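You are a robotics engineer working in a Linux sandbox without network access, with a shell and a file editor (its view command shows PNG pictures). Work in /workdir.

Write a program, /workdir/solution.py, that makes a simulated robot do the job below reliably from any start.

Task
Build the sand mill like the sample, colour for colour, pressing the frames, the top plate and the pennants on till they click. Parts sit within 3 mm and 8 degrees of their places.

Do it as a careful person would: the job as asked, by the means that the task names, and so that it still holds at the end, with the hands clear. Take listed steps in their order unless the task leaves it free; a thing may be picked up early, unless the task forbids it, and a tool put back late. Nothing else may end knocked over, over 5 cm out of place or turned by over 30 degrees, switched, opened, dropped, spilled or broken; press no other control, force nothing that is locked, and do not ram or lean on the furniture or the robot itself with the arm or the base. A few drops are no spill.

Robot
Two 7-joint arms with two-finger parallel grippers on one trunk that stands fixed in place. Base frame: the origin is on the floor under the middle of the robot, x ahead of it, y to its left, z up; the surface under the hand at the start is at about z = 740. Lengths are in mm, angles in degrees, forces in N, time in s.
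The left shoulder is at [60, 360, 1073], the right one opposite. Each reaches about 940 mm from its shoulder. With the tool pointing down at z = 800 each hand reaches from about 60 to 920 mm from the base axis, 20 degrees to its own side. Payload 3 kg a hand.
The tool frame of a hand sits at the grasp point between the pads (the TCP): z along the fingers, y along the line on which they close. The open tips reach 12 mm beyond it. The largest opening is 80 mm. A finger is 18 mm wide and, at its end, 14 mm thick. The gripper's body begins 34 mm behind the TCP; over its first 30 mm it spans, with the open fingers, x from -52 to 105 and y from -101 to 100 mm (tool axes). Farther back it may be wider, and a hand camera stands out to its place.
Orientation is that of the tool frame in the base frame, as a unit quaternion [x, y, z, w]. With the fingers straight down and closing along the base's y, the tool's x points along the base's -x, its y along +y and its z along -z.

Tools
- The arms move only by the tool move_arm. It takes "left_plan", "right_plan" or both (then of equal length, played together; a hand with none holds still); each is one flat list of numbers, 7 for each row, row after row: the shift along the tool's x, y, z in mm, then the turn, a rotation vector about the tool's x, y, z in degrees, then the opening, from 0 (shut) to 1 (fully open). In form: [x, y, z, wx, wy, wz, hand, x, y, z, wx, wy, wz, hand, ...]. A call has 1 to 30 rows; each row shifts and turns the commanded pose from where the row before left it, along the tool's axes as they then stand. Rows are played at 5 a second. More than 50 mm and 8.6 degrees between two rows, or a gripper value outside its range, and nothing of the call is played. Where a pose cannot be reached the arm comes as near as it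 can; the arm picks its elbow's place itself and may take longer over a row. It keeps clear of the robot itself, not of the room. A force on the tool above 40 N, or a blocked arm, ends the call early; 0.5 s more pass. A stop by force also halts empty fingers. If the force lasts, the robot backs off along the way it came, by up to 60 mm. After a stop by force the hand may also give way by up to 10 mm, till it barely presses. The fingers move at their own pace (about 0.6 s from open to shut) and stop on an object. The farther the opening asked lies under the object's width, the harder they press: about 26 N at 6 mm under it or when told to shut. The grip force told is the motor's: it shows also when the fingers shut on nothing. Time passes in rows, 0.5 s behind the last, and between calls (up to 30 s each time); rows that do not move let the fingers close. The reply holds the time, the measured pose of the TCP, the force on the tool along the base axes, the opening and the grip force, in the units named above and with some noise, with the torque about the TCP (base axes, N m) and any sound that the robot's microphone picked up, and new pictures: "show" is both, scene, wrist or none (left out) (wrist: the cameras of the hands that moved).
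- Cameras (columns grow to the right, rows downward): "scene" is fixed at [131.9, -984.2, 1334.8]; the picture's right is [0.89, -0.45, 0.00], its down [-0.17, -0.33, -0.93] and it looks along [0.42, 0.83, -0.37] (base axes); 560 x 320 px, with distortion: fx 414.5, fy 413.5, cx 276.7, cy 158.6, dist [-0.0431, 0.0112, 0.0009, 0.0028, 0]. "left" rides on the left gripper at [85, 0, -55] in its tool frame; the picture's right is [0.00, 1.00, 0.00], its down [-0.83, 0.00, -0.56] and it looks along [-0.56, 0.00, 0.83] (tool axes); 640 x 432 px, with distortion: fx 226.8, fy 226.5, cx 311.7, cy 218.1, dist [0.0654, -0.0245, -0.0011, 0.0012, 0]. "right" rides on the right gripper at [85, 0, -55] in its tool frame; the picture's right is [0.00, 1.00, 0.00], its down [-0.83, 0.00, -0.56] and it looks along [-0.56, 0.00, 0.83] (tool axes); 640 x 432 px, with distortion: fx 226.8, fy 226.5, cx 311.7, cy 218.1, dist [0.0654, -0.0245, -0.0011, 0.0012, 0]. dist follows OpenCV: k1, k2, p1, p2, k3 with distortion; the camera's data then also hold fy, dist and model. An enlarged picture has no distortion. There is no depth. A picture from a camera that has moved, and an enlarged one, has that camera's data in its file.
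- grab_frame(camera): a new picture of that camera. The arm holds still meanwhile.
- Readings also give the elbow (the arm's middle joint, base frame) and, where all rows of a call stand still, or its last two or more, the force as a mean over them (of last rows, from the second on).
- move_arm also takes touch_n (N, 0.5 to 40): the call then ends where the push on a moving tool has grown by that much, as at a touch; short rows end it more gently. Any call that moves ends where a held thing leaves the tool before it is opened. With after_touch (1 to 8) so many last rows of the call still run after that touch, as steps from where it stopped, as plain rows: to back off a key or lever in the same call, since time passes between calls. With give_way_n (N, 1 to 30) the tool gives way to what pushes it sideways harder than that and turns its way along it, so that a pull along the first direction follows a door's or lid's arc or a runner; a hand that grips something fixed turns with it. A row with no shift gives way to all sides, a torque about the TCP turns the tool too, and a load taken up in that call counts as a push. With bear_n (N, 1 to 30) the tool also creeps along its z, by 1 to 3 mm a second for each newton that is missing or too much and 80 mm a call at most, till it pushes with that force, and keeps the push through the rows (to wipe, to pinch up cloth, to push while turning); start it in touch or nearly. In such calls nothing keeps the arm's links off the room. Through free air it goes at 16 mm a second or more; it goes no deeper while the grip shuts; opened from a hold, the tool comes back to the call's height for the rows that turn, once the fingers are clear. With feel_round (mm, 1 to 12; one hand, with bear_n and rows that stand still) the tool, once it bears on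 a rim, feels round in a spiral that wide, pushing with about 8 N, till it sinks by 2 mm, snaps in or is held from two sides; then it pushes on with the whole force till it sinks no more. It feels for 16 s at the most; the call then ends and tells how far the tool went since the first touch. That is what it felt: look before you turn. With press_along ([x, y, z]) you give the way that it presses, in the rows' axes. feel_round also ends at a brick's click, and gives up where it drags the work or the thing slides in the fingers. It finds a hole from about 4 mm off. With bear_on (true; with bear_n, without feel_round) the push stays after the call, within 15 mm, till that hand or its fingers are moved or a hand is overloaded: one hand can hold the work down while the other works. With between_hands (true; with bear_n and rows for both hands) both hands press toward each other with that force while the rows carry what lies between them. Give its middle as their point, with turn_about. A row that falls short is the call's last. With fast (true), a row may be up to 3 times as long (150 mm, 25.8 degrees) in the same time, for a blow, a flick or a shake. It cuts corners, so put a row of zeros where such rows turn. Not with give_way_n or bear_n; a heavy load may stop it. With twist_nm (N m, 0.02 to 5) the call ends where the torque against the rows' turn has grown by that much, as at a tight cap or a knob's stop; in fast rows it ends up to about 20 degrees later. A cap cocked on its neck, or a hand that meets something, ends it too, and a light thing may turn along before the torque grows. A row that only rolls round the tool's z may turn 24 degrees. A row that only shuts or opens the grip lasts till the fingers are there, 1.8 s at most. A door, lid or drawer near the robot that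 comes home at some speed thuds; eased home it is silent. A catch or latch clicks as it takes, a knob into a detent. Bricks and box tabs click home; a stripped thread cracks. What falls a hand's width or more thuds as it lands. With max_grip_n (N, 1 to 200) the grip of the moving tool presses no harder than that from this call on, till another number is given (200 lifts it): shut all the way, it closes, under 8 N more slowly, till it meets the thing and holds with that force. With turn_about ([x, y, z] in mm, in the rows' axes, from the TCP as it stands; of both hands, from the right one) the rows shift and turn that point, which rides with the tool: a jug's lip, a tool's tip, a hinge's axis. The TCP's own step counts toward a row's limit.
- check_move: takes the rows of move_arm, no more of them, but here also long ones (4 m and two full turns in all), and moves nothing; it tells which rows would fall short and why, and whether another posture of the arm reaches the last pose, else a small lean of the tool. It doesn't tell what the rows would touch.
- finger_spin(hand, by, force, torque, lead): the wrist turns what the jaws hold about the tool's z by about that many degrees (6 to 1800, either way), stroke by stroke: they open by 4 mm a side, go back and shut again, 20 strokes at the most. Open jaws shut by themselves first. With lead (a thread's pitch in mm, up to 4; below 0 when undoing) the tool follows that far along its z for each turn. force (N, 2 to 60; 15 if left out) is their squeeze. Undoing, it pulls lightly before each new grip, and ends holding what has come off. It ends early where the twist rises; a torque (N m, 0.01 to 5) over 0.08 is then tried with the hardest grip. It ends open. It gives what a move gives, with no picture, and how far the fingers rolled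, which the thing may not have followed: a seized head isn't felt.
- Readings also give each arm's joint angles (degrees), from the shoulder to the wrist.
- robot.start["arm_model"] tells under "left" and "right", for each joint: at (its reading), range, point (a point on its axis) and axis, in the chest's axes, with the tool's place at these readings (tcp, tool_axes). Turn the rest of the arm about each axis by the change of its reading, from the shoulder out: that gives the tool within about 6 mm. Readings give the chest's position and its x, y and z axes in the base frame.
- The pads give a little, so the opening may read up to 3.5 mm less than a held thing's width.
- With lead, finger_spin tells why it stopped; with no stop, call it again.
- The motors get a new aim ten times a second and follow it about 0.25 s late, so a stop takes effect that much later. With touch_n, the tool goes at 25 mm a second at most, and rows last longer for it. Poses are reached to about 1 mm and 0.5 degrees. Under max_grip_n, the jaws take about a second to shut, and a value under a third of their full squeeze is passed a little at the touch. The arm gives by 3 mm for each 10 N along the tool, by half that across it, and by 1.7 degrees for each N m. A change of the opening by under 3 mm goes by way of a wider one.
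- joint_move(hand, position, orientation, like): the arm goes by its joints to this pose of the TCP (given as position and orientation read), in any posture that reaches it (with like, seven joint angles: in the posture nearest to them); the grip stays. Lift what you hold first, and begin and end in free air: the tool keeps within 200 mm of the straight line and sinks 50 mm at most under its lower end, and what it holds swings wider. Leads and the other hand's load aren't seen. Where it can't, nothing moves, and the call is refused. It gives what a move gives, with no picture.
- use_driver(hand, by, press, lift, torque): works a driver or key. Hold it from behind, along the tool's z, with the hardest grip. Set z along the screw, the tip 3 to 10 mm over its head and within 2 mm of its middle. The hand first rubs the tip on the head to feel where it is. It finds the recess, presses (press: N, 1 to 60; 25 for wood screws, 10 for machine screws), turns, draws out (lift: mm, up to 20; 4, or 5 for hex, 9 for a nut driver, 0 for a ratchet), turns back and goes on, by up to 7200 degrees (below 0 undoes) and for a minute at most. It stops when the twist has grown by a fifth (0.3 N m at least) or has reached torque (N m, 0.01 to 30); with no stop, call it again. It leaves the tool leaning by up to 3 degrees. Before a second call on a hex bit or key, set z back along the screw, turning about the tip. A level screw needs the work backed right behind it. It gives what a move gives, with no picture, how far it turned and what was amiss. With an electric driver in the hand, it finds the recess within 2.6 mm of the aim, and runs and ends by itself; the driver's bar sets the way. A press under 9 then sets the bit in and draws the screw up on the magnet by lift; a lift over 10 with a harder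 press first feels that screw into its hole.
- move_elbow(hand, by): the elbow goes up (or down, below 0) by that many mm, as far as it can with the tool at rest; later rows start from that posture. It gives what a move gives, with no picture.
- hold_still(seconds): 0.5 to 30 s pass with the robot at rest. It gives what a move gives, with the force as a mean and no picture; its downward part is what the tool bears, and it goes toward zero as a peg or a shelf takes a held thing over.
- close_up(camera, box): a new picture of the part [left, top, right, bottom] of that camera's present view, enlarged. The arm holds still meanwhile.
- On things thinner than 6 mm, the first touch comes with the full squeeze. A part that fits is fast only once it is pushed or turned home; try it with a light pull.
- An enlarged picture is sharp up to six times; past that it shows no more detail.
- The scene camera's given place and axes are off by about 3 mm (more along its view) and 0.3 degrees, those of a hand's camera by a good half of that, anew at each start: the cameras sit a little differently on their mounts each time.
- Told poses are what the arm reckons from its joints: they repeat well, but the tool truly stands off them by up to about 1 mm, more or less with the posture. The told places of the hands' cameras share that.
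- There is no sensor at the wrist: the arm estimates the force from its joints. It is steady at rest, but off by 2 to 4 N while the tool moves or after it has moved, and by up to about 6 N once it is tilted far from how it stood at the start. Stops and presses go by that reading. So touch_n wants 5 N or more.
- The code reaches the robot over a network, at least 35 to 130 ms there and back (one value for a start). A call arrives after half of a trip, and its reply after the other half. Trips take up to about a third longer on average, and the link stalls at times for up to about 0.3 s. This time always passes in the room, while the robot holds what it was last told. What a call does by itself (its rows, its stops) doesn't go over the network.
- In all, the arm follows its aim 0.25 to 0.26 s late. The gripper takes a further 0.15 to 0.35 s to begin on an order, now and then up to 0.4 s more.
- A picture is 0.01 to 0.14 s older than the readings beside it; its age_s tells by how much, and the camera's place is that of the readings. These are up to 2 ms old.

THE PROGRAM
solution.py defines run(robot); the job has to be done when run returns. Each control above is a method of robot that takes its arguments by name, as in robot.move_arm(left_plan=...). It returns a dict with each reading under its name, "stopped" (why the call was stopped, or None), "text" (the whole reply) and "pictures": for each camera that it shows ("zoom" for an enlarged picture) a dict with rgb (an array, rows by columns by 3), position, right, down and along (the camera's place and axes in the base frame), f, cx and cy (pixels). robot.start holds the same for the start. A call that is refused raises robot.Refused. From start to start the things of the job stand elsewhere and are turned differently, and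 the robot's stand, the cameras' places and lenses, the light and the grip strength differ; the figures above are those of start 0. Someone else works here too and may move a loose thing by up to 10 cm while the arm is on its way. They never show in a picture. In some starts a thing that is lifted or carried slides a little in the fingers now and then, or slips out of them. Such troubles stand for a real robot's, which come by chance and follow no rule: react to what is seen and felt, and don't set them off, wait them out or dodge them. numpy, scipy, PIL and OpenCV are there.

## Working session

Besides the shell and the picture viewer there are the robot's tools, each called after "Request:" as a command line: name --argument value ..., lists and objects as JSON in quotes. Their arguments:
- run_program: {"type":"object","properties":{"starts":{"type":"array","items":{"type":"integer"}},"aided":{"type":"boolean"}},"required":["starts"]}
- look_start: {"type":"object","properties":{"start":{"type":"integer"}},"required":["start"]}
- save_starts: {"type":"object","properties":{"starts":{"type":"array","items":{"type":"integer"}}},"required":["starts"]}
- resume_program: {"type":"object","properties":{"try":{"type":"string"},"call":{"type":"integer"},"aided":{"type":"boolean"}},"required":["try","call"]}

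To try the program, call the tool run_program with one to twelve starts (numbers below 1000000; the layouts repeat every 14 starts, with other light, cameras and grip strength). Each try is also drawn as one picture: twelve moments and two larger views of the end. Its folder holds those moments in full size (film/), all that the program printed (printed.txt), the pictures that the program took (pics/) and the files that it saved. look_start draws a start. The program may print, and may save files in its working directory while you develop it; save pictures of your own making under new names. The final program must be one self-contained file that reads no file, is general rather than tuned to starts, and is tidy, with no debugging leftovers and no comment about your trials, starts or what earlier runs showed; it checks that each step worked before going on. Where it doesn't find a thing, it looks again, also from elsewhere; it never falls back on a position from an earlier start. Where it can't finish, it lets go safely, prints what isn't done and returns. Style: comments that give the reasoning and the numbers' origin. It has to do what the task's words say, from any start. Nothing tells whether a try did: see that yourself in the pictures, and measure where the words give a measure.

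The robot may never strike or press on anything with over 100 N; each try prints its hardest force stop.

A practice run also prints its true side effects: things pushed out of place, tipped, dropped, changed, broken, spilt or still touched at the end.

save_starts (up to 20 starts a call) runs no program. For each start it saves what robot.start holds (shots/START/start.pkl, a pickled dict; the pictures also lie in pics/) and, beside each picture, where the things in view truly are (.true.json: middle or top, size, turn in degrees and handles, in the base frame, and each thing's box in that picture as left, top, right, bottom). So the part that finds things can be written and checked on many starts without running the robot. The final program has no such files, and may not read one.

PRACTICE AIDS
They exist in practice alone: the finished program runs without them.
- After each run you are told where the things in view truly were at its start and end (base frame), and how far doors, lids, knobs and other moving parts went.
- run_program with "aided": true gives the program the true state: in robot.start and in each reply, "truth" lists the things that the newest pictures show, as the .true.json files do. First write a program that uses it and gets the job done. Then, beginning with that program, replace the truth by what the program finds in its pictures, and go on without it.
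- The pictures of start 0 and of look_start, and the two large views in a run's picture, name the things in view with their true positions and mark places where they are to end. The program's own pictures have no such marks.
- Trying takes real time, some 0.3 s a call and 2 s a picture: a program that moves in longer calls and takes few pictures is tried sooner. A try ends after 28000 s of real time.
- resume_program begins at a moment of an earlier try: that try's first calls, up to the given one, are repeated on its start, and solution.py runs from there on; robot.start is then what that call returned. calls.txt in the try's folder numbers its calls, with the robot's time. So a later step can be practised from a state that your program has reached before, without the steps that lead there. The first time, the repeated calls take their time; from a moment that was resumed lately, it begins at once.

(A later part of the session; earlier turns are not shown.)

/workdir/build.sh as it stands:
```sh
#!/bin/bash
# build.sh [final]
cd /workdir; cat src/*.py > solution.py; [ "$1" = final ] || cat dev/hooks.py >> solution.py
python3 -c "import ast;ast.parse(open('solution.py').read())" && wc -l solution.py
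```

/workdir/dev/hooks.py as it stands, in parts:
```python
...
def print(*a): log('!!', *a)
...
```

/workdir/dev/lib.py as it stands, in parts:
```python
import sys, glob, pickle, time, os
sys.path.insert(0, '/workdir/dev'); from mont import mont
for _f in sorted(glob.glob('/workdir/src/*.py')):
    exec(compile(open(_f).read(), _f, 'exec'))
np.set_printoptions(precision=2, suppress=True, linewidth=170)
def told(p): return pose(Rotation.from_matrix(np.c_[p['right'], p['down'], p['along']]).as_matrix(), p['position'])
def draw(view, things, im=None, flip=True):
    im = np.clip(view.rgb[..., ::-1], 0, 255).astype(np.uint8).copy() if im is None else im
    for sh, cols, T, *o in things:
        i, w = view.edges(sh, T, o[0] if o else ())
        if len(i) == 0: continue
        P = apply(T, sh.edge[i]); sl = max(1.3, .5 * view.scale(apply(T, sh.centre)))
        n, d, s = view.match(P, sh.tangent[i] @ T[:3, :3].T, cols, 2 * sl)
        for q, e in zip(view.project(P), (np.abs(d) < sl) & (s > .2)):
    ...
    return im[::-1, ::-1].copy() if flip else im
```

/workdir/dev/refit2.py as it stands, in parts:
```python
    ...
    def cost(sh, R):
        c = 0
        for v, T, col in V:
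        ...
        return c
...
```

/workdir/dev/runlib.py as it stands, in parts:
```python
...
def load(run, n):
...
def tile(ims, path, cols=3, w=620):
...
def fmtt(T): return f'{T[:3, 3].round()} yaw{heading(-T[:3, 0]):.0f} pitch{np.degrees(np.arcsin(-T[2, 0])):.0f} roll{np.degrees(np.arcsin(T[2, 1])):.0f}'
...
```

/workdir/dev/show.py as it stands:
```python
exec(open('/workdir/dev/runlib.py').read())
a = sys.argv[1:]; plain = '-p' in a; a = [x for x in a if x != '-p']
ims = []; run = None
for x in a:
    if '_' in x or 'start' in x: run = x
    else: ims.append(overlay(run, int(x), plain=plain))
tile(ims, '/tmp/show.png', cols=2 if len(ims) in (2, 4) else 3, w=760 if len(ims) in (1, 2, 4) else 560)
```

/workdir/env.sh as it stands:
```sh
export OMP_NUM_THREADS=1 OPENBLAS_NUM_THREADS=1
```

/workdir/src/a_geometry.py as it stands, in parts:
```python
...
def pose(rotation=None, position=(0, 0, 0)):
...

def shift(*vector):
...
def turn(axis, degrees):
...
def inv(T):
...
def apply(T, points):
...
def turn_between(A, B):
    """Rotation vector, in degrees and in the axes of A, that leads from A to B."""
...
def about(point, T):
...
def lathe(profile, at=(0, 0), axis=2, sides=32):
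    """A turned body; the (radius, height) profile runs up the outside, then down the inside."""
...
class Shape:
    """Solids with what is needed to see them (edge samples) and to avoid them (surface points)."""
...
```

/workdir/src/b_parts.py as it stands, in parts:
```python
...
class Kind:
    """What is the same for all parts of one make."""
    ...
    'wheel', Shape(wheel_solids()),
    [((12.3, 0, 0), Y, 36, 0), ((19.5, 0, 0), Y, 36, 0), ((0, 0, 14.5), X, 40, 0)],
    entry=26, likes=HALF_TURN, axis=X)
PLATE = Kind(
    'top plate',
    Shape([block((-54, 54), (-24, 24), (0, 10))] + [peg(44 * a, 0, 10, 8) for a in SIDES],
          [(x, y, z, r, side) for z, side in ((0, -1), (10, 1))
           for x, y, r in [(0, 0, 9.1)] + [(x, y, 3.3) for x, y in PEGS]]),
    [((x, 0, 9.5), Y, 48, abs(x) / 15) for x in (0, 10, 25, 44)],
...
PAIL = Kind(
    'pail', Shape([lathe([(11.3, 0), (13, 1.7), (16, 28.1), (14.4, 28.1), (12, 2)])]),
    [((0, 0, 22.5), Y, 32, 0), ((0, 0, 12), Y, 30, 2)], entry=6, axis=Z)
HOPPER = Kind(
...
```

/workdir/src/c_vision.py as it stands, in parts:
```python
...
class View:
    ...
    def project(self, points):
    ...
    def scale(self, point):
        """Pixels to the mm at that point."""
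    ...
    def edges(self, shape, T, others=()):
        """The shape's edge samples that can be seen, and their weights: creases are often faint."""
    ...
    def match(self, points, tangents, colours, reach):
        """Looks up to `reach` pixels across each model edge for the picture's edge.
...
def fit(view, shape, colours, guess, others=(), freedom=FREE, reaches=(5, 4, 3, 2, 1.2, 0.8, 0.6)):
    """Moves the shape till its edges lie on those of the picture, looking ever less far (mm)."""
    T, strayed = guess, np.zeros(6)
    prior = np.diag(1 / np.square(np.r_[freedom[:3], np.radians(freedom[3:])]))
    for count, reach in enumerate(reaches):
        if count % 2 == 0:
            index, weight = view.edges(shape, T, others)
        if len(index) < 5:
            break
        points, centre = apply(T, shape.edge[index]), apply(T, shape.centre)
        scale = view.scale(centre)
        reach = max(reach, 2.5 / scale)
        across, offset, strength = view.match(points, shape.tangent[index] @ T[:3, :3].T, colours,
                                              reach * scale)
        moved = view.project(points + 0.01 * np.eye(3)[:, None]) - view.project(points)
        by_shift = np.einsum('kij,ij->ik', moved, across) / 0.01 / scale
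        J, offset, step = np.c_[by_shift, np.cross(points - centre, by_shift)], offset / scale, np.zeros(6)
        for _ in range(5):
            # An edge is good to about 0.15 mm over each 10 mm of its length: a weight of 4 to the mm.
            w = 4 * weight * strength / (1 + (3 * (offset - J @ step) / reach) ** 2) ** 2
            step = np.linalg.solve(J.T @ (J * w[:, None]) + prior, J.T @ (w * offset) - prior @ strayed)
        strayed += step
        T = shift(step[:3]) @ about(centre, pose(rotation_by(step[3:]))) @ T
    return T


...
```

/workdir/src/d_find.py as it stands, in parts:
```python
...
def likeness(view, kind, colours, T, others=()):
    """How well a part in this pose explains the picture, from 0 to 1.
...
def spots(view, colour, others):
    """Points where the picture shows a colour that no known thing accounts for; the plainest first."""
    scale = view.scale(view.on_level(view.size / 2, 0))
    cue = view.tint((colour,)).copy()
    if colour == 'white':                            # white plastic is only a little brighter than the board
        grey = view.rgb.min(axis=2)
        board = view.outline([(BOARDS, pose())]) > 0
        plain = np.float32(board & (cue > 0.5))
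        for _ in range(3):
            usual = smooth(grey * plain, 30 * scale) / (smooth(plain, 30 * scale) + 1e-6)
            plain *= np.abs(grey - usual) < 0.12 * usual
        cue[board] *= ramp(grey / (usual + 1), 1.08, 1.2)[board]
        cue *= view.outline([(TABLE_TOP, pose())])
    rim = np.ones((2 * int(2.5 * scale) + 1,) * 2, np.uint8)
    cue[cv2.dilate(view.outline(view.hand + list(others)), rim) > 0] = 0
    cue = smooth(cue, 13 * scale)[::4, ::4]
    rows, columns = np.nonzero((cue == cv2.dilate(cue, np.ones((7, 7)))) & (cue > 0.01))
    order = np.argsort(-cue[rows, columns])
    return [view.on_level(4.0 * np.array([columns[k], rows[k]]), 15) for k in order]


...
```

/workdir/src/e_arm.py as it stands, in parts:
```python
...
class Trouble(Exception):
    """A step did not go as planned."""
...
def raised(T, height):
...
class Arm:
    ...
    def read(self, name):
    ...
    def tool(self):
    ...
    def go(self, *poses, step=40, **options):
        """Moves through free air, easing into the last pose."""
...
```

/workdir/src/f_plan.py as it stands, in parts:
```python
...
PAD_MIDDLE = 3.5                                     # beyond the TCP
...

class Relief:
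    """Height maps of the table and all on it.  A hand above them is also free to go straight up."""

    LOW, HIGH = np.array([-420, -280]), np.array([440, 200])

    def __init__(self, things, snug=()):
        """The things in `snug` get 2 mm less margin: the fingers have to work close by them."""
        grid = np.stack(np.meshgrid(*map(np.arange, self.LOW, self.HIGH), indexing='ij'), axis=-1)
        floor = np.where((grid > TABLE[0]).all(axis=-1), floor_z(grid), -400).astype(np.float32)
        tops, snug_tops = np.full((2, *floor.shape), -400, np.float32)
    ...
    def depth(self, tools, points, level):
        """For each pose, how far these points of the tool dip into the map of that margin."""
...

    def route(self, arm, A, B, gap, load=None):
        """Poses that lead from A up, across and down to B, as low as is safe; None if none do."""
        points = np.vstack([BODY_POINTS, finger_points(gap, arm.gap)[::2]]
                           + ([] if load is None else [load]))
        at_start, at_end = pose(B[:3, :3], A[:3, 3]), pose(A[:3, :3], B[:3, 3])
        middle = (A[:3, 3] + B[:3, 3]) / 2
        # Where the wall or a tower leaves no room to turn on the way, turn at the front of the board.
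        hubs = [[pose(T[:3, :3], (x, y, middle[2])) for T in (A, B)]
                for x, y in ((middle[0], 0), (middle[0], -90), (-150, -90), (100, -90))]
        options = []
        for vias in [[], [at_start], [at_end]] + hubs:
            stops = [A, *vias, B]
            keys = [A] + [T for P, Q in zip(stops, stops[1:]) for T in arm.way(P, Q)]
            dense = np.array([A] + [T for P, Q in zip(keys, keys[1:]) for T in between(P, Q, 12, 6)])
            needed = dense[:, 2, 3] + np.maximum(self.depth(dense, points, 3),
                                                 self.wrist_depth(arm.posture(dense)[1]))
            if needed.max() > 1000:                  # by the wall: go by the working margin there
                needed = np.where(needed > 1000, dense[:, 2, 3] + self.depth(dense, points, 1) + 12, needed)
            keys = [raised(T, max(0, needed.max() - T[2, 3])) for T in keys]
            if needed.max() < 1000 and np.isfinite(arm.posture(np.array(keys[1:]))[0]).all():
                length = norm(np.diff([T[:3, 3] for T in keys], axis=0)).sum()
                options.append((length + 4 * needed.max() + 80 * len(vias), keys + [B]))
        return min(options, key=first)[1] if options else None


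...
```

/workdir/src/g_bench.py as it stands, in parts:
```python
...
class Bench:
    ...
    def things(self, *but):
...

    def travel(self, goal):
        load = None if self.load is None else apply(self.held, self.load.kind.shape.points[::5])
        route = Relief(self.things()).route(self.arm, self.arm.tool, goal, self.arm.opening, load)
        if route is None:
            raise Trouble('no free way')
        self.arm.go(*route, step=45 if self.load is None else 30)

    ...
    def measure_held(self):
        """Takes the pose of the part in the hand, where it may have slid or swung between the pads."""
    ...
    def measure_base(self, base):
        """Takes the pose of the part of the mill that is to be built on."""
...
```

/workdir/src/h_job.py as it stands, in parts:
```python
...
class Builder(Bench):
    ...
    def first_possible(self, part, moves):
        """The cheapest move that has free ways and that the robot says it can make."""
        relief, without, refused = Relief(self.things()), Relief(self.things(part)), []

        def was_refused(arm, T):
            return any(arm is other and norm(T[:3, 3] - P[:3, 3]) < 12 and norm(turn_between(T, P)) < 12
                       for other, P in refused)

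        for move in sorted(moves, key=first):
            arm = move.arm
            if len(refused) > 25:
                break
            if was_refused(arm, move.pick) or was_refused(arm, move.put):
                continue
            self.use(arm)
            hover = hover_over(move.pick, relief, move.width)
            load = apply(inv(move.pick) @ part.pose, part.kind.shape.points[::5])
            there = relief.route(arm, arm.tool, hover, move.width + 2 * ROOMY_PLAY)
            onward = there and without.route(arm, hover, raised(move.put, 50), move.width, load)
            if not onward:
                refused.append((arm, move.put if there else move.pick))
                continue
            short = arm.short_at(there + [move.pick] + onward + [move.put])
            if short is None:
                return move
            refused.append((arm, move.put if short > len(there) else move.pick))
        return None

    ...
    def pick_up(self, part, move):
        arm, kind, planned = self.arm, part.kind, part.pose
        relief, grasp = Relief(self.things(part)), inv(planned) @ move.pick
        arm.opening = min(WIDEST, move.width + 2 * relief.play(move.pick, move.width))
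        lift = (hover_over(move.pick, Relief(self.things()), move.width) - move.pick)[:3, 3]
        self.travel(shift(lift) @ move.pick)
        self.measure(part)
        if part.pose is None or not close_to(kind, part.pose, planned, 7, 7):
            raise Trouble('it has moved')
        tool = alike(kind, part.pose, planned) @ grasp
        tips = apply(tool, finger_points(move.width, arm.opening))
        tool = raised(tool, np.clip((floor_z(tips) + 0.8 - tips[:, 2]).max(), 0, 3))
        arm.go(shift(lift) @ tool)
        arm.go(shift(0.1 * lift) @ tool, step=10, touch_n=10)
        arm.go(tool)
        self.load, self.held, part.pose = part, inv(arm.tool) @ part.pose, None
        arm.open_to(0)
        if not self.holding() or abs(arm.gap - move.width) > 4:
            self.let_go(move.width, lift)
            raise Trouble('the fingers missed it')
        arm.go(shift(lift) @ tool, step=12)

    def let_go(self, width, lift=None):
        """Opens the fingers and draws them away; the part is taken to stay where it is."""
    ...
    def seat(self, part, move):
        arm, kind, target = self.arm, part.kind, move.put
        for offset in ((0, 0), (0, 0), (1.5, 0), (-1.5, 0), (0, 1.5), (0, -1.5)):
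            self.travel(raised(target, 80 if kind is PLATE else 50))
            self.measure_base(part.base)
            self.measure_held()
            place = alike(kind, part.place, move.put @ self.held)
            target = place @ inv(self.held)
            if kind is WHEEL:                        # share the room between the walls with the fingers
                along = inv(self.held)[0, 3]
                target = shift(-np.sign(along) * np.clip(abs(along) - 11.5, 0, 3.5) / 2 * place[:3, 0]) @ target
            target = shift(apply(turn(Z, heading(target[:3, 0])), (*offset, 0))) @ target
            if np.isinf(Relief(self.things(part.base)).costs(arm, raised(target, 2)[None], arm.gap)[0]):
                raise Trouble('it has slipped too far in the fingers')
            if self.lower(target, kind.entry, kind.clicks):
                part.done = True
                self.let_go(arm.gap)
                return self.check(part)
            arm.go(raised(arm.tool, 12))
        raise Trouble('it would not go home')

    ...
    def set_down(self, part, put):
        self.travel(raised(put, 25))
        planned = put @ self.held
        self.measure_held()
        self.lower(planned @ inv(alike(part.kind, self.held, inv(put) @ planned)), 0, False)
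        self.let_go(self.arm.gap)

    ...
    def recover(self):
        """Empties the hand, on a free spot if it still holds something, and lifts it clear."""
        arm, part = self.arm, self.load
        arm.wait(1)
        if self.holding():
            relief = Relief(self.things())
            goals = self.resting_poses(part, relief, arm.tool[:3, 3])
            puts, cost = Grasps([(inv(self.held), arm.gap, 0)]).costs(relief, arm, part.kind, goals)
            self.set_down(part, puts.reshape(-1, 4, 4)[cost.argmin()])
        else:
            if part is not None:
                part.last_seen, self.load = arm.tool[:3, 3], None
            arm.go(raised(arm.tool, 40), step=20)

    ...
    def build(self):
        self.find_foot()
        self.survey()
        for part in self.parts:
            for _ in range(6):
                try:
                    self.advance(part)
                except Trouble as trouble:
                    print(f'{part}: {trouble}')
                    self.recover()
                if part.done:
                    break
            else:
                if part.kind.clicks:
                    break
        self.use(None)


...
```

View /tmp/show.png

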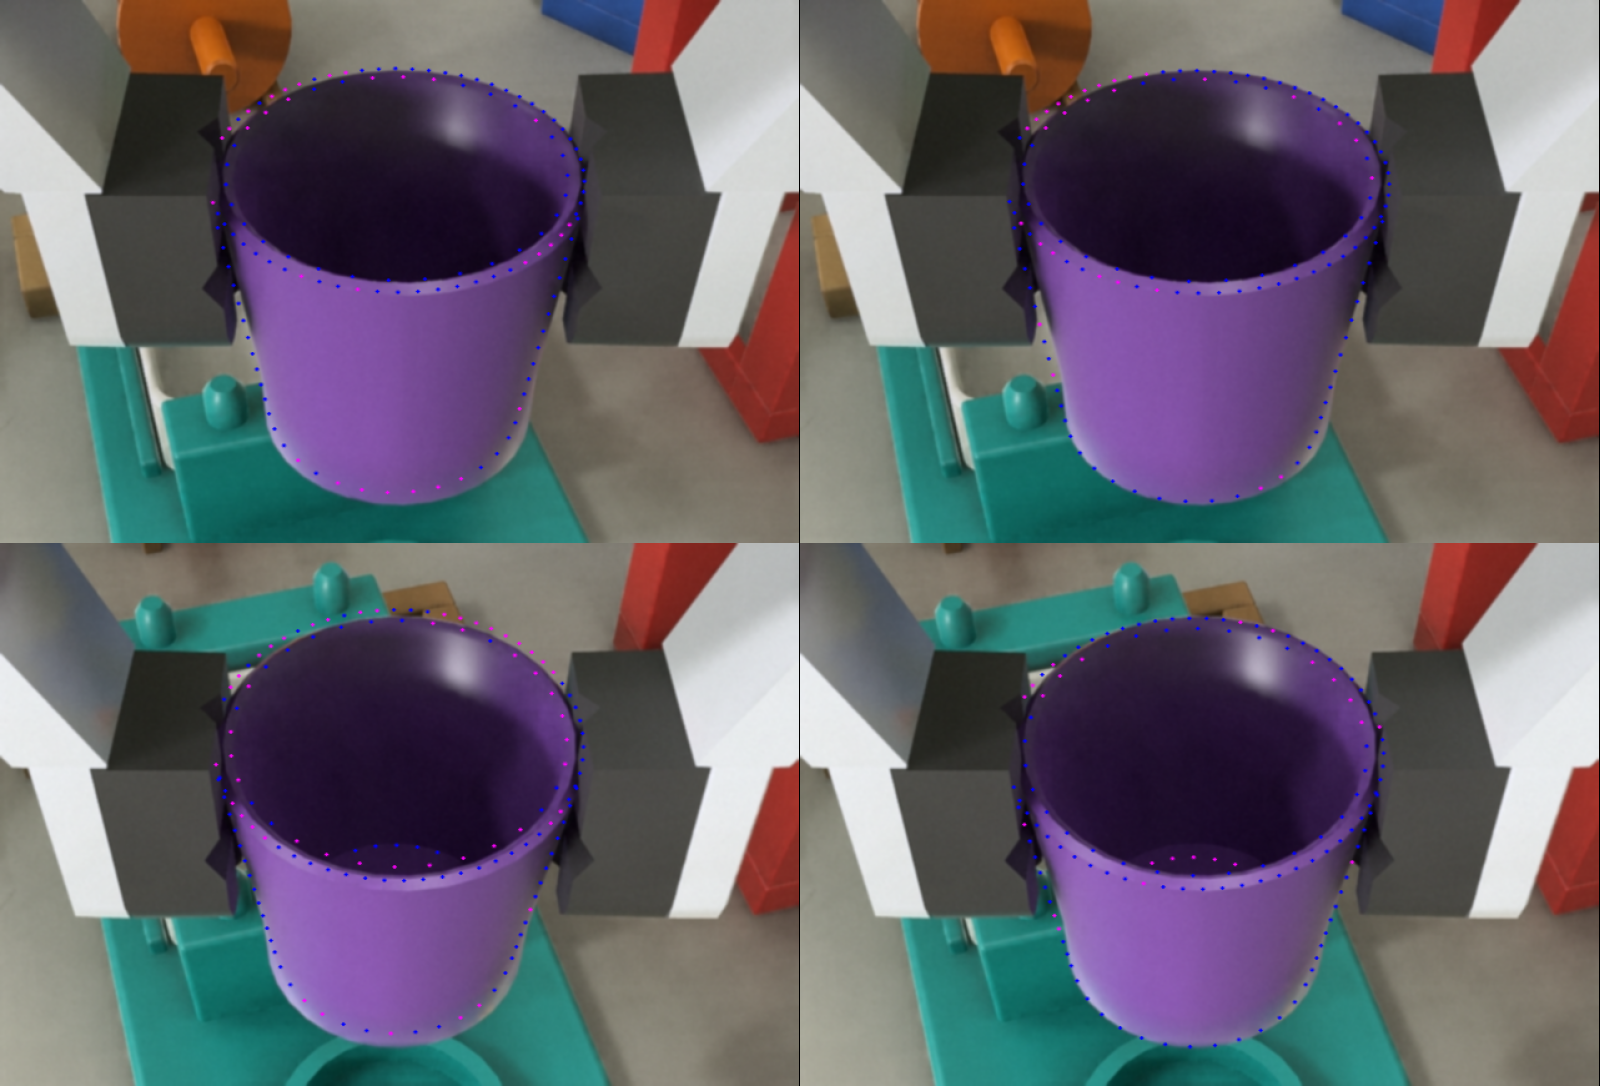

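```bash
cd /workdir && . ./env.sh && cat > /tmp/t.py <<'E'
exec(open('/workdir/dev/runlib.py').read())
for n in range(86,96):
    d = pickle.load(open(f'/workdir/runs/011_start2/v{n:03d}.pkl','rb'))
    print(n, [(t['name'], apply(inv(d['work']), t['centre']).round(), t.get('size')) for t in d['truth'] if t['name'] in ('blue frame','teal mill foot','yellow mill wheel')])
print(d['truth'][0])
Q = pickle.load(open('/workdir/runs/011_start2/joints.pkl','rb'))
for k,q in enumerate(Q):
    if 285<k<322: print(k, q[0], fmtt(q[2]), q[3])
E
python3 /tmp/t.py; python3 dev/show.py -p 011_ 88 89 90 91 93 94
```

```text
86 [('yellow mill wheel', array([-229.,    2.,   18.]), [76.0, 36.0, 36.0]), ('blue frame', array([-20.,   1., 103.]), [70.0, 48.0, 58.0]), ('teal mill foot', array([-1.,  1., 15.]), [132.0, 72.0, 30.0])]
87 [('yellow mill wheel', array([-229.,    2.,   18.]), [76.0, 36.0, 36.0]), ('blue frame', array([-19.,   1., 103.]), [70.0, 48.0, 58.0]), ('teal mill foot', array([-1.,  1., 15.]), [132.0, 72.0, 30.0])]
88 [('yellow mill wheel', array([-229.,    2.,   18.]), [76.0, 36.0, 36.0]), ('blue frame', array([-21.,   1.,  53.]), [70.0, 48.0, 58.0]), ('teal mill foot', array([-1.,  1., 15.]), [132.0, 72.0, 30.0])]
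89 [('yellow mill wheel', array([ 22., -83.,  44.]), [76.0, 36.0, 36.0]), ('blue frame', array([-21.,   1.,  53.]), [70.0, 48.0, 58.0]), ('teal mill foot', array([-1.,  1., 15.]), [132.0, 72.0, 30.0])]
90 [('yellow mill wheel', array([ 24., -81.,  18.]), [76.0, 36.0, 36.0]), ('blue frame', array([-21.,   1.,  53.]), [70.0, 48.0, 58.0]), ('teal mill foot', array([-1.,  1., 15.]), [132.0, 72.0, 30.0])]
91 [('yellow mill wheel', array([-17.,   4.,  84.]), [76.0, 36.0, 36.0]), ('blue frame', array([-22.,  31.,  64.]), [70.0, 48.0, 58.0]), ('teal mill foot', array([-1., 11., 31.]), [132.0, 72.0, 30.0])]
92 [('yellow mill wheel', array([-17.,   4.,  84.]), [76.0, 36.0, 36.0]), ('blue frame', array([-22.,  31.,  64.]), [70.0, 48.0, 58.0]), ('teal mill foot', array([-1., 12., 31.]), [132.0, 72.0, 30.0])]
93 [('yellow mill wheel', array([ 19., -85.,  37.]), [76.0, 36.0, 36.0]), ('blue frame', array([-22.,   4.,  56.]), [70.0, 48.0, 58.0]), ('teal mill foot', array([-0.,  0., 18.]), [132.0, 72.0, 30.0])]
94 [('yellow mill wheel', array([ 23., -84.,  18.]), [76.0, 36.0, 36.0]), ('blue frame', array([-22.,   4.,  56.]), [70.0, 48.0, 58.0]), ('teal mill foot', array([-0.,  0., 18.]), [132.0, 72.0, 30.0])]
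95 [('yellow mill wheel', array([-23.,   2., 101.]), [76.0, 36.0, 36.0]), ('blue frame', array([-22.,   4.,  56.]), [70.0, 48.0, 58.0]), ('teal mill foot', array([-0.,  0., 18.]), [132.0, 72.0, 30.0])]
{'name': 'white catch pan', 'centre': [716.0, 1.0, 768.0], 'size': [44.0, 50.0, 16.0], 'yaw': 90.0, 'tilt': 6, 'foot_top_z': [758.0, 779.0]}
286 right [ 35. -88.  20.] yaw150 pitch-0 roll-0 [ 19.9  42.6   8.7 103.6 -10.8  34.8 -24.9]
287 right [ 35. -89.  59.] yaw150 pitch-0 roll0 [ 18.7  37.9  10.  105.2  -9.5  38.  -25.9]
288 right [ -8.   3. 111.] yaw180 pitch-0 roll-0 [ 17.1  50.2  15.   74.9 -14.1  56.7 -55. ]
289 right [ -8.   4. 111.] yaw180 pitch-0 roll-0 [ 17.3  50.2  14.9  74.9 -14.4  56.5 -54.8]
290 right [  18. -110.   51.] yaw98 pitch45 roll-7 [ 86.1  59.6 -58.7 122.  -38.7 -13.   93.5]
291 right [  19. -110.   36.] yaw98 pitch48 roll-6 [ 90.1  68.  -61.5 122.1 -33.1 -16.   96.9]
292 right [  20. -109.   32.] yaw98 pitch48 roll-7 [ 89.4  67.8 -60.9 121.7 -33.3 -15.6  96.6]
293 right [  20. -109.   31.] yaw98 pitch48 roll-7 [ 89.4  68.  -60.9 121.6 -33.3 -15.7  96.7]
294 right [  20. -109.   30.] yaw98 pitch48 roll-7 [ 89.4  68.2 -60.8 121.6 -33.1 -15.8  96.7]
295 right [  20. -110.   30.] yaw98 pitch48 roll-7 [ 89.5  68.4 -60.9 121.6 -32.9 -15.8  96.8]
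296 right [  19. -110.   30.] yaw98 pitch48 roll-6 [ 90.1  69.  -61.2 121.8 -32.3 -16.3  97.1]
297 right [  19. -110.   30.] yaw98 pitch48 roll-6 [ 90.1  69.  -61.2 121.8 -32.3 -16.3  97.1]
298 right [  17. -110.   64.] yaw98 pitch48 roll-7 [ 90.8  63.  -62.5 123.7 -34.3 -14.   94.3]
299 right [ 19. -98.  60.] yaw90 pitch-0 roll0 [ 19.9  37.8  10.4 105.5 -10.1  37.5  36.6]
300 right [ 23. -97.  60.] yaw90 pitch0 roll-0 [ 20.   37.6  10.1 105.8 -10.7  37.4  36.4]
301 right [ 22. -98.  26.] yaw90 pitch-0 roll-0 [ 20.3  41.7   9.6 104.4 -10.9  35.2  36.4]
302 right [ 22. -97.  21.] yaw90 pitch0 roll0 [ 20.4  42.3   9.4 104.4 -11.   34.1  36.5]
303 right [ 23. -97.  21.] yaw90 pitch0 roll0 [ 20.4  42.3   9.4 104.4 -11.   34.1  36.5]
304 right [ 23. -98.  59.] yaw90 pitch0 roll0 [ 19.7  37.6  10.3 105.9 -10.   37.3  35.9]
305 right [-10.   2. 105.] yaw180 pitch-0 roll-0 [ 11.   52.7  24.3  74.4 -23.   57.9 -50.4]
306 right [-10.   1.  86.] yaw-180 pitch0 roll-0 [ 10.9  54.1  24.2  74.9 -23.3  55.7 -50.9]
307 right [-10.   2.  84.] yaw-180 pitch0 roll-0 [ 11.1  54.4  24.   74.5 -23.5  55.8 -50.8]
308 right [-11.   2.  81.] yaw-180 pitch0 roll-0 [ 11.2  54.8  23.9  74.3 -23.5  55.7 -50.9]
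309 right [-11.   3.  79.] yaw-180 pitch0 roll-0 [ 11.3  55.   23.8  74.1 -23.6  55.6 -50.9]
310 right [-11.   2.  76.] yaw-180 pitch0 roll-0 [ 11.3  55.2  23.7  74.3 -23.6  55.3 -50.8]
311 right [-11.   2.  74.] yaw-180 pitch0 roll-0 [ 11.3  55.4  23.7  74.2 -23.7  55.1 -50.8]
312 right [-11.   2.  70.] yaw-180 pitch0 roll-0 [ 11.4  55.8  23.6  74.  -23.7  54.9 -50.8]
313 right [-10.   2.  68.] yaw-180 pitch0 roll-0 [ 11.5  56.   23.5  74.  -23.8  54.8 -50.8]
314 right [-11.   2.  66.] yaw-180 pitch0 roll-0 [ 11.5  56.2  23.4  73.9 -23.8  54.6 -50.8]
315 right [-10.   1.  63.] yaw-180 pitch0 roll-0 [ 11.5  56.4  23.4  74.1 -23.9  54.2 -50.7]
316 right [-10.   2.  61.] yaw-180 pitch0 roll-0 [ 11.6  56.6  23.3  74.  -23.9  54.1 -50.7]
317 right [-10.   3.  60.] yaw-180 pitch-0 roll-0 [ 11.7  57.   23.2  73.5 -24.   54.2 -50.7]
318 right [-10.   3.  59.] yaw-180 pitch0 roll-0 [ 11.7  57.   23.1  73.6 -24.1  54.  -50.7]
319 right [-10.   3.  59.] yaw-180 pitch0 roll-0 [ 11.7  57.   23.1  73.6 -24.1  53.9 -50.7]
320 right [-11.   3.  59.] yaw-180 pitch0 roll-0 [ 11.8  57.1  23.1  73.4 -24.   54.  -50.7]
321 right [-11.   3.  59.] yaw-180 pitch-0 roll-0 [ 11.9  57.1  23.   73.3 -24.   54.2 -50.8]
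```

View /tmp/show.png

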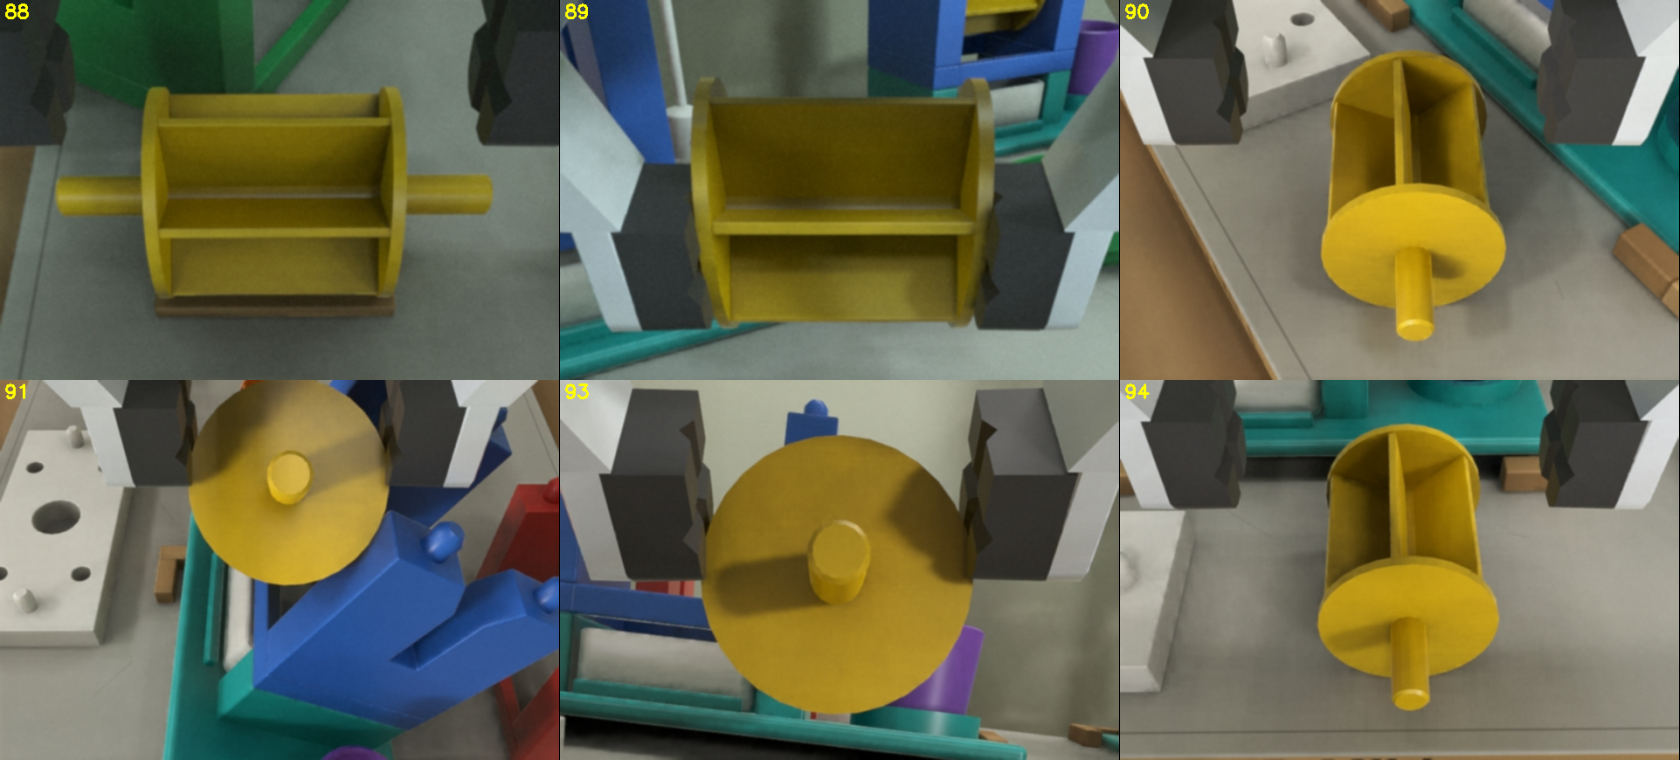

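```bash
cd /workdir && . ./env.sh && cat > dev/refit3.py <<'E'
exec(open('/workdir/dev/runlib.py').read())
def refit(make, p0, cols, views, free, its=8, sig=1.0):
    """views: list of [view, T, freedom, others]; Gauss-Newton on shape params + poses"""
    p = np.array(p0, float); n = len(p)
    for it in range(its):
        sh = make(p); ds = []
        for k in range(n):
            q = p.copy(); q[k] += 1e-4; s2 = make(q)
            ds.append((s2.edge - sh.edge) / 1e-4 if len(s2.edge) == len(sh.edge) else 0 * sh.edge)
        ds = np.array(ds); H = np.diag(1 / np.square(free)); g = H @ (np.array(p0) - p); rs = []
        for V in views:
            v, T, fr, o = V
            T = V[1] = fit(v, sh, cols, T, o, fr, (1.2, .8, .6))
            i, w = v.edges(sh, T, o); P = apply(T, sh.edge[i]); c = apply(T, sh.centre); sc = v.scale(c); reach = max(1.0 if it < 3 else .6, 2.5 / sc)
            ac, off, st = v.match(P, sh.tangent[i] @ T[:3, :3].T, cols, reach * sc); off = off / sc
            mv = v.project(P + .01 * np.eye(3)[:, None]) - v.project(P); bs = np.einsum('kij,ij->ik', mv, ac) / .01 / sc
            A = np.c_[bs, np.cross(P - c, bs)]; B = np.einsum('kij,ij->ik', ds[:, i] @ T[:3, :3].T, bs)
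            W = 4 * w * st / (1 + (2 * off / reach) ** 2) ** 2; rs.append(np.sqrt(np.average(off ** 2, weights=W)))
            AA = np.linalg.inv(A.T @ (A * W[:, None]) + np.diag(1 / np.square(np.r_[fr[:3], np.radians(fr[3:])]))); BA = B.T @ (A * W[:, None])
            H += B.T @ (B * W[:, None]) - BA @ AA @ BA.T; g += B.T @ (W * off) - BA @ AA @ (A.T @ (W * off))
        p += np.linalg.solve(H, g); print(it, p, np.mean(rs).round(3))
    return p, make(p)
E
cat > /tmp/t.py <<'E'
exec(open('/workdir/dev/refit3.py').read())
views=[]; ref=[]
for n in (37,51,65,79):
    v,d = load('011_', n); views.append([v, d['tool']@d['held'], (5,)*6, ()]); ref.append((d['tool'], d['held']))
def make(p): 
    rb, b, bh, rt, ri = p
    return Shape([lathe([(rb-b,0),(rb-.3*b,.3*bh),(rb,bh),(rt,28),(ri,28),(12.6,2)])])
p, sh = refit(make, (13.8,1.5,1.5,15.9,14.5), ('purple',), views, (1,1,1,.001,1))
for V,(t,h) in zip(views,ref): print((inv(t)@V[1]-h)[:3,3], turn_between(h, inv(t)@V[1]))
tile([draw(V[0],[(sh,('purple',),V[1])]) for V in views[:2]],'/tmp/show.png',2,800)
E
python3 /tmp/t.py
```

```text
0 [13.6   0.89  0.69 15.9  14.49] 0.181
1 [13.44  0.53  0.18 15.9  14.42] 0.178
2 [13.41  1.5   0.01 15.9  14.32] 0.153
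3 [13.34  1.5  -0.22 15.9  14.25] 0.108
4 [13.28  1.47 -0.29 15.9  14.21] 0.098
5 [13.23  1.45 -0.33 15.9  14.2 ] 0.097
6 [13.19  1.44 -0.36 15.9  14.2 ] 0.093
7 [13.14  1.43 -0.4  15.9  14.19] 0.091
[-0.57 -0.47  0.38] [ 0.33  0.38 -0.7 ]
[-0.04 -0.02  0.44] [-0.05  0.81  2.54]
[-0.68  0.14  0.71] [-0.15  0.62  0.1 ]
[ 0.14 -0.12 -0.18] [ 0.39 -0.01 -0.17]
```

View /tmp/show.png

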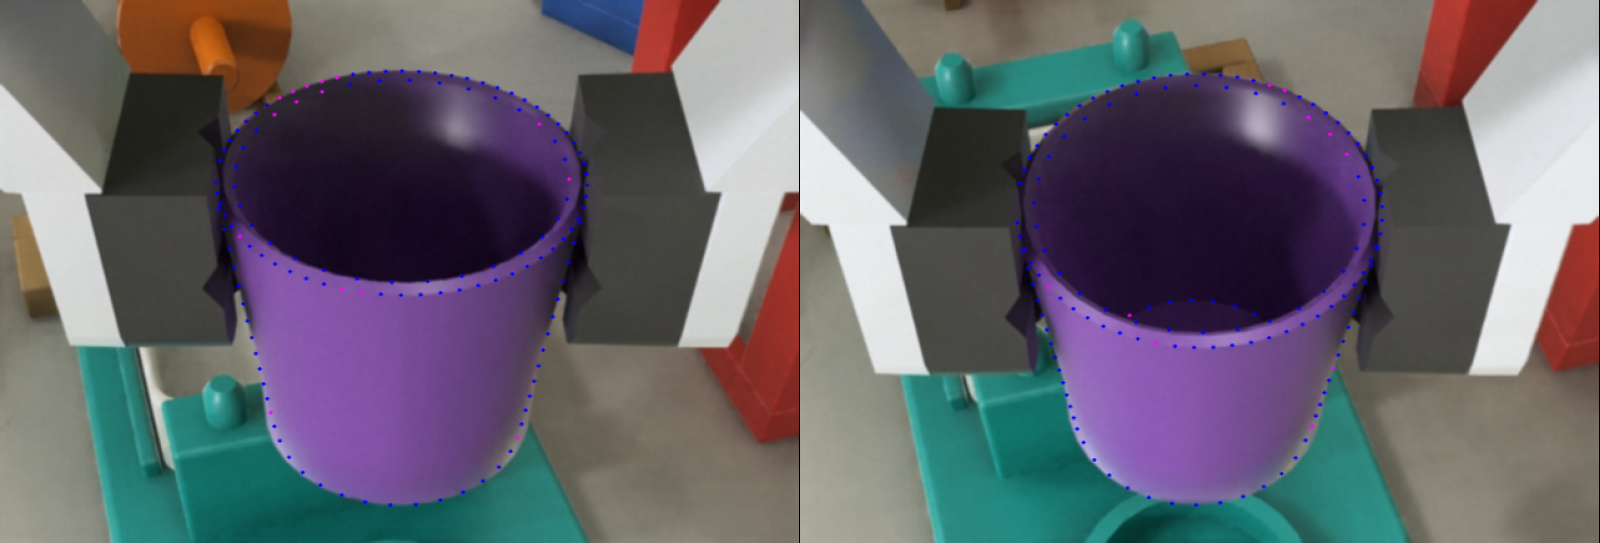

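```bash
cd /workdir && . ./env.sh && cat > /tmp/t.py <<'E'
exec(open('/workdir/dev/refit3.py').read())
views=[]; ref=[]
for n in (37,51,65,79):
    v,d = load('011_', n); views.append([v, d['tool']@d['held'], (5,)*6, ()]); ref.append((d['tool'], d['held']))
for n in (35,49,63,77):
    v,d = load('011_', n); T = fit(v, PAIL.shape, ('purple',), d['parts'][2].pose); views.append([v, T, (5,)*6, ()]); ref.append((pose(), T))
def make(p): 
    r0, r1, r2, r3, ri = p
    return Shape([lathe([(r0,0),(r1,1),(r2,10),(r3,20),(15.9,28),(ri,28),(12.6,2)])])
p, sh = refit(make, (13.2,14,14.3,15.1,14.3), ('purple',), views, (1,1,1,1,1), its=12)
for V,(t,h) in zip(views,ref): print((inv(t)@V[1]-h)[:3,3], turn_between(h, inv(t)@V[1]), V[1][:3,3], likeness(V[0], Kind('p',sh,[],0), ('purple',), V[1]))
tile([draw(V[0],[(sh,('purple',),V[1])]) for V in views[:2]+views[4:6]],'/tmp/show.png',2,800)
E
python3 /tmp/t.py | tail -10
```

```text
10 [13.27 13.78 13.98 15.02 14.14] 0.068
11 [13.27 13.78 13.98 15.02 14.14] 0.068
[ 0.02 -0.37  0.07] [0.1  0.32 1.94] [43.39  0.19 52.9 ] 0.6782044089229874
[ 0.18 -0.06  0.35] [0.04 0.7  0.23] [43.02  0.59 52.28] 0.7169890830455857
[-0.16  0.13  0.45] [-0.11  0.39 -3.27] [42.27  0.48 53.62] 0.687757712492975
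[ 0.57 -0.32 -0.46] [ 0.75 -0.21 -0.26] [42.32  2.15 53.58] 0.7565638579398327
[0.26 0.   0.52] [0.43 0.29 0.09] [ 122.95 -148.71  -11.48] 0.6516346063768902
[0.3  0.01 0.66] [ 0.31  0.43 -2.27] [ 37.22 -95.55   0.91] 0.6524688971124586
[-1.94  0.99 -1.47] [-0.13  1.63  2.3 ] [ 107.51 -104.01    0.27] 0.6532039488663153
[-0.11  0.33  0.57] [ 0.99  1.   -1.09] [ 107.27 -104.63    0.76] 0.6660914625216332
```

View /tmp/show.png

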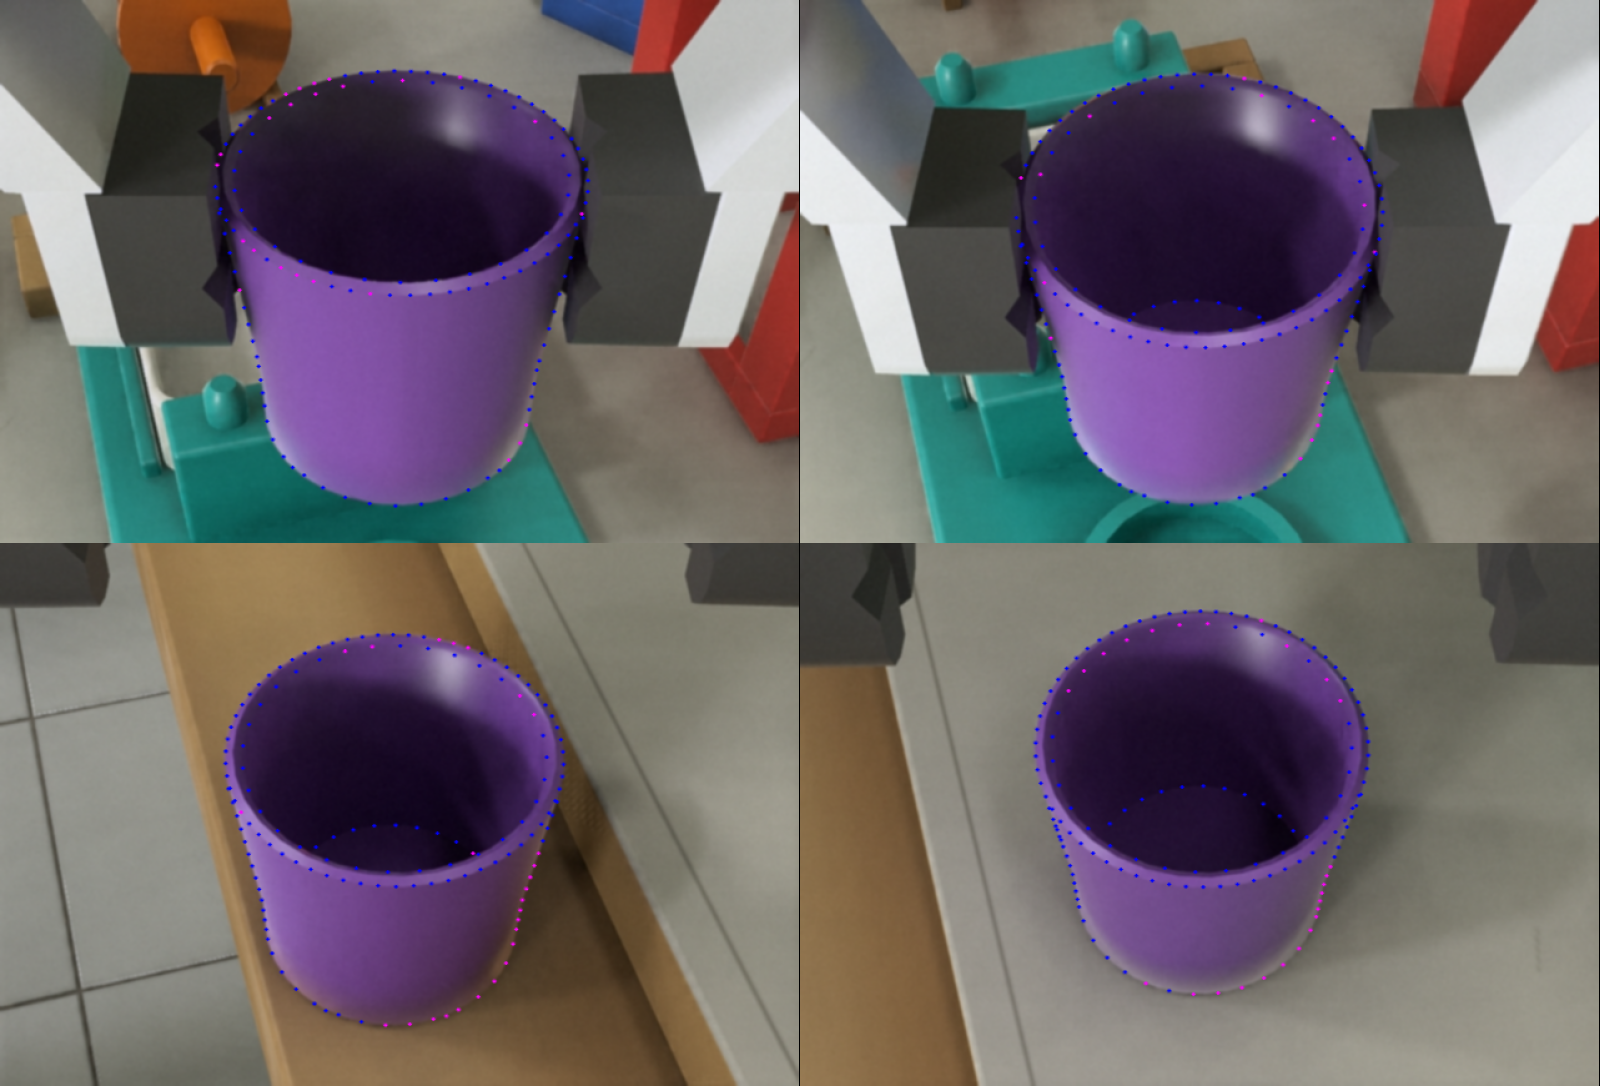

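```bash
cd /workdir && cat > dev/ed.py <<'E'
import glob
def rep(old, new, n=1):
    hits = [(f, open(f).read()) for f in sorted(glob.glob('/workdir/src/*.py')) + ['/workdir/dev/hooks.py']]
    hits = [(f, s) for f, s in hits if old in s]
    assert sum(s.count(old) for f, s in hits) == n, (old, [(f, s.count(old)) for f, s in hits])
    for f, s in hits: open(f, 'w').write(s.replace(old, new))
def span(start, end, new):
    hits = [(f, open(f).read()) for f in sorted(glob.glob('/workdir/src/*.py'))]
    hits = [(f, s) for f, s in hits if start in s]
    assert len(hits) == 1 and hits[0][1].count(start) == 1, start
    f, s = hits[0]; i = s.index(start); j = len(s) if end is None else s.index(end, i + 1)
    open(f, 'w').write(s[:i] + new + s[j:])
E
python3 - <<'E'
exec(open('dev/ed.py').read())
rep("Shape([lathe([(11.3, 0), (13, 1.7), (16, 28.1), (14.4, 28.1), (12, 2)])])", "Shape([lathe([(13.3, 0), (13.8, 1), (14, 10), (16, 28), (14.2, 28), (12.6, 2)])])")
rep("((0, 0, 12), Y, 30, 2)", "((0, 0, 12), Y, 29, 2)")
rep("[((12.3, 0, 0), Y, 36, 0), ((19.5, 0, 0), Y, 36, 0), ((0, 0, 14.5), X, 40, 0)]", "[((0, 0, 0), X, 76, 0), ((12.3, 0, 0), Y, 36, 1), ((19.5, 0, 0), Y, 36, 1), ((0, 0, 14.5), X, 40, 1)]")
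rep('''class Relief:
''', '''def room_for(kind, held):
    """Points, in the tool frame, where a held part may come to be if it slides or swings."""
    points = apply(held, kind.shape.points[::len(kind.shape.points) // 150])
    return np.vstack([apply(about(PAD_MIDDLE * Z, turn(Y, a)), points) + 10 * Z
                      for a in (-50, -25, 0, 25, 50)])


class Relief:
''')
rep('''    def route(self, arm, A, B, gap, load=None):''', '''    def above(self, tool, load, least):
        """The pose straight over this one in which the load hangs clear of everything."""
        return raised(tool, np.clip(self.depth(tool[None], load, 3)[0], least, 110))

    def route(self, arm, A, B, gap, load=None):''')
rep("load = None if self.load is None else apply(self.held, self.load.kind.shape.points[::5])\n        route = Relief(self.things()).route(self.arm, self.arm.tool, goal, self.arm.opening, load)",
    "relief, load = Relief(self.things()), None\n        if self.load is not None:\n            load = room_for(self.load.kind, self.held)\n            goal = relief.above(goal, load, 40)\n        route = relief.route(self.arm, self.arm.tool, goal, self.arm.opening, load)")
rep("    def travel(self, goal):\n", '    def travel(self, goal):\n        """Takes the empty hand to the goal, or a loaded one to a safe height over it."""\n')
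rep("load = apply(inv(move.pick) @ part.pose, part.kind.shape.points[::5])", "load = room_for(part.kind, inv(move.pick) @ part.pose)")
rep("without.route(arm, hover, raised(move.put, 50), move.width, load)", "without.route(arm, hover, without.above(move.put, load, 40), move.width, load)")
rep("self.travel(raised(target, 80 if kind is PLATE else 50))", "self.travel(target)")
rep("self.travel(raised(put, 25))", "self.travel(put)")
rep("        arm.go(shift(lift) @ tool, step=12)\n", "        arm.go(shift(lift) @ tool, step=12)\n        self.measure_held()\n")
rep('''            self.measure_base(part.base)
            self.measure_held()
''', '''            self.measure_held()
            self.measure_base(part.base)
''')
rep('''            self.set_down(part, puts.reshape(-1, 4, 4)[cost.argmin()])
''', '''            if np.isinf(cost.min()):
                raise Trouble('nowhere to put it')
            self.set_down(part, puts.reshape(-1, 4, 4)[cost.argmin()])
''')
rep("for offset in ((0, 0), (0, 0), (1.5, 0), (-1.5, 0), (0, 1.5), (0, -1.5)):", "for offset in ((0, 0), (0, 0), (2, 0), (-2, 0)):")
rep("for _ in range(6):\n                try:", "for _ in range(3):\n                try:")
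E
./build.sh
```

```text
1744 solution.py
```

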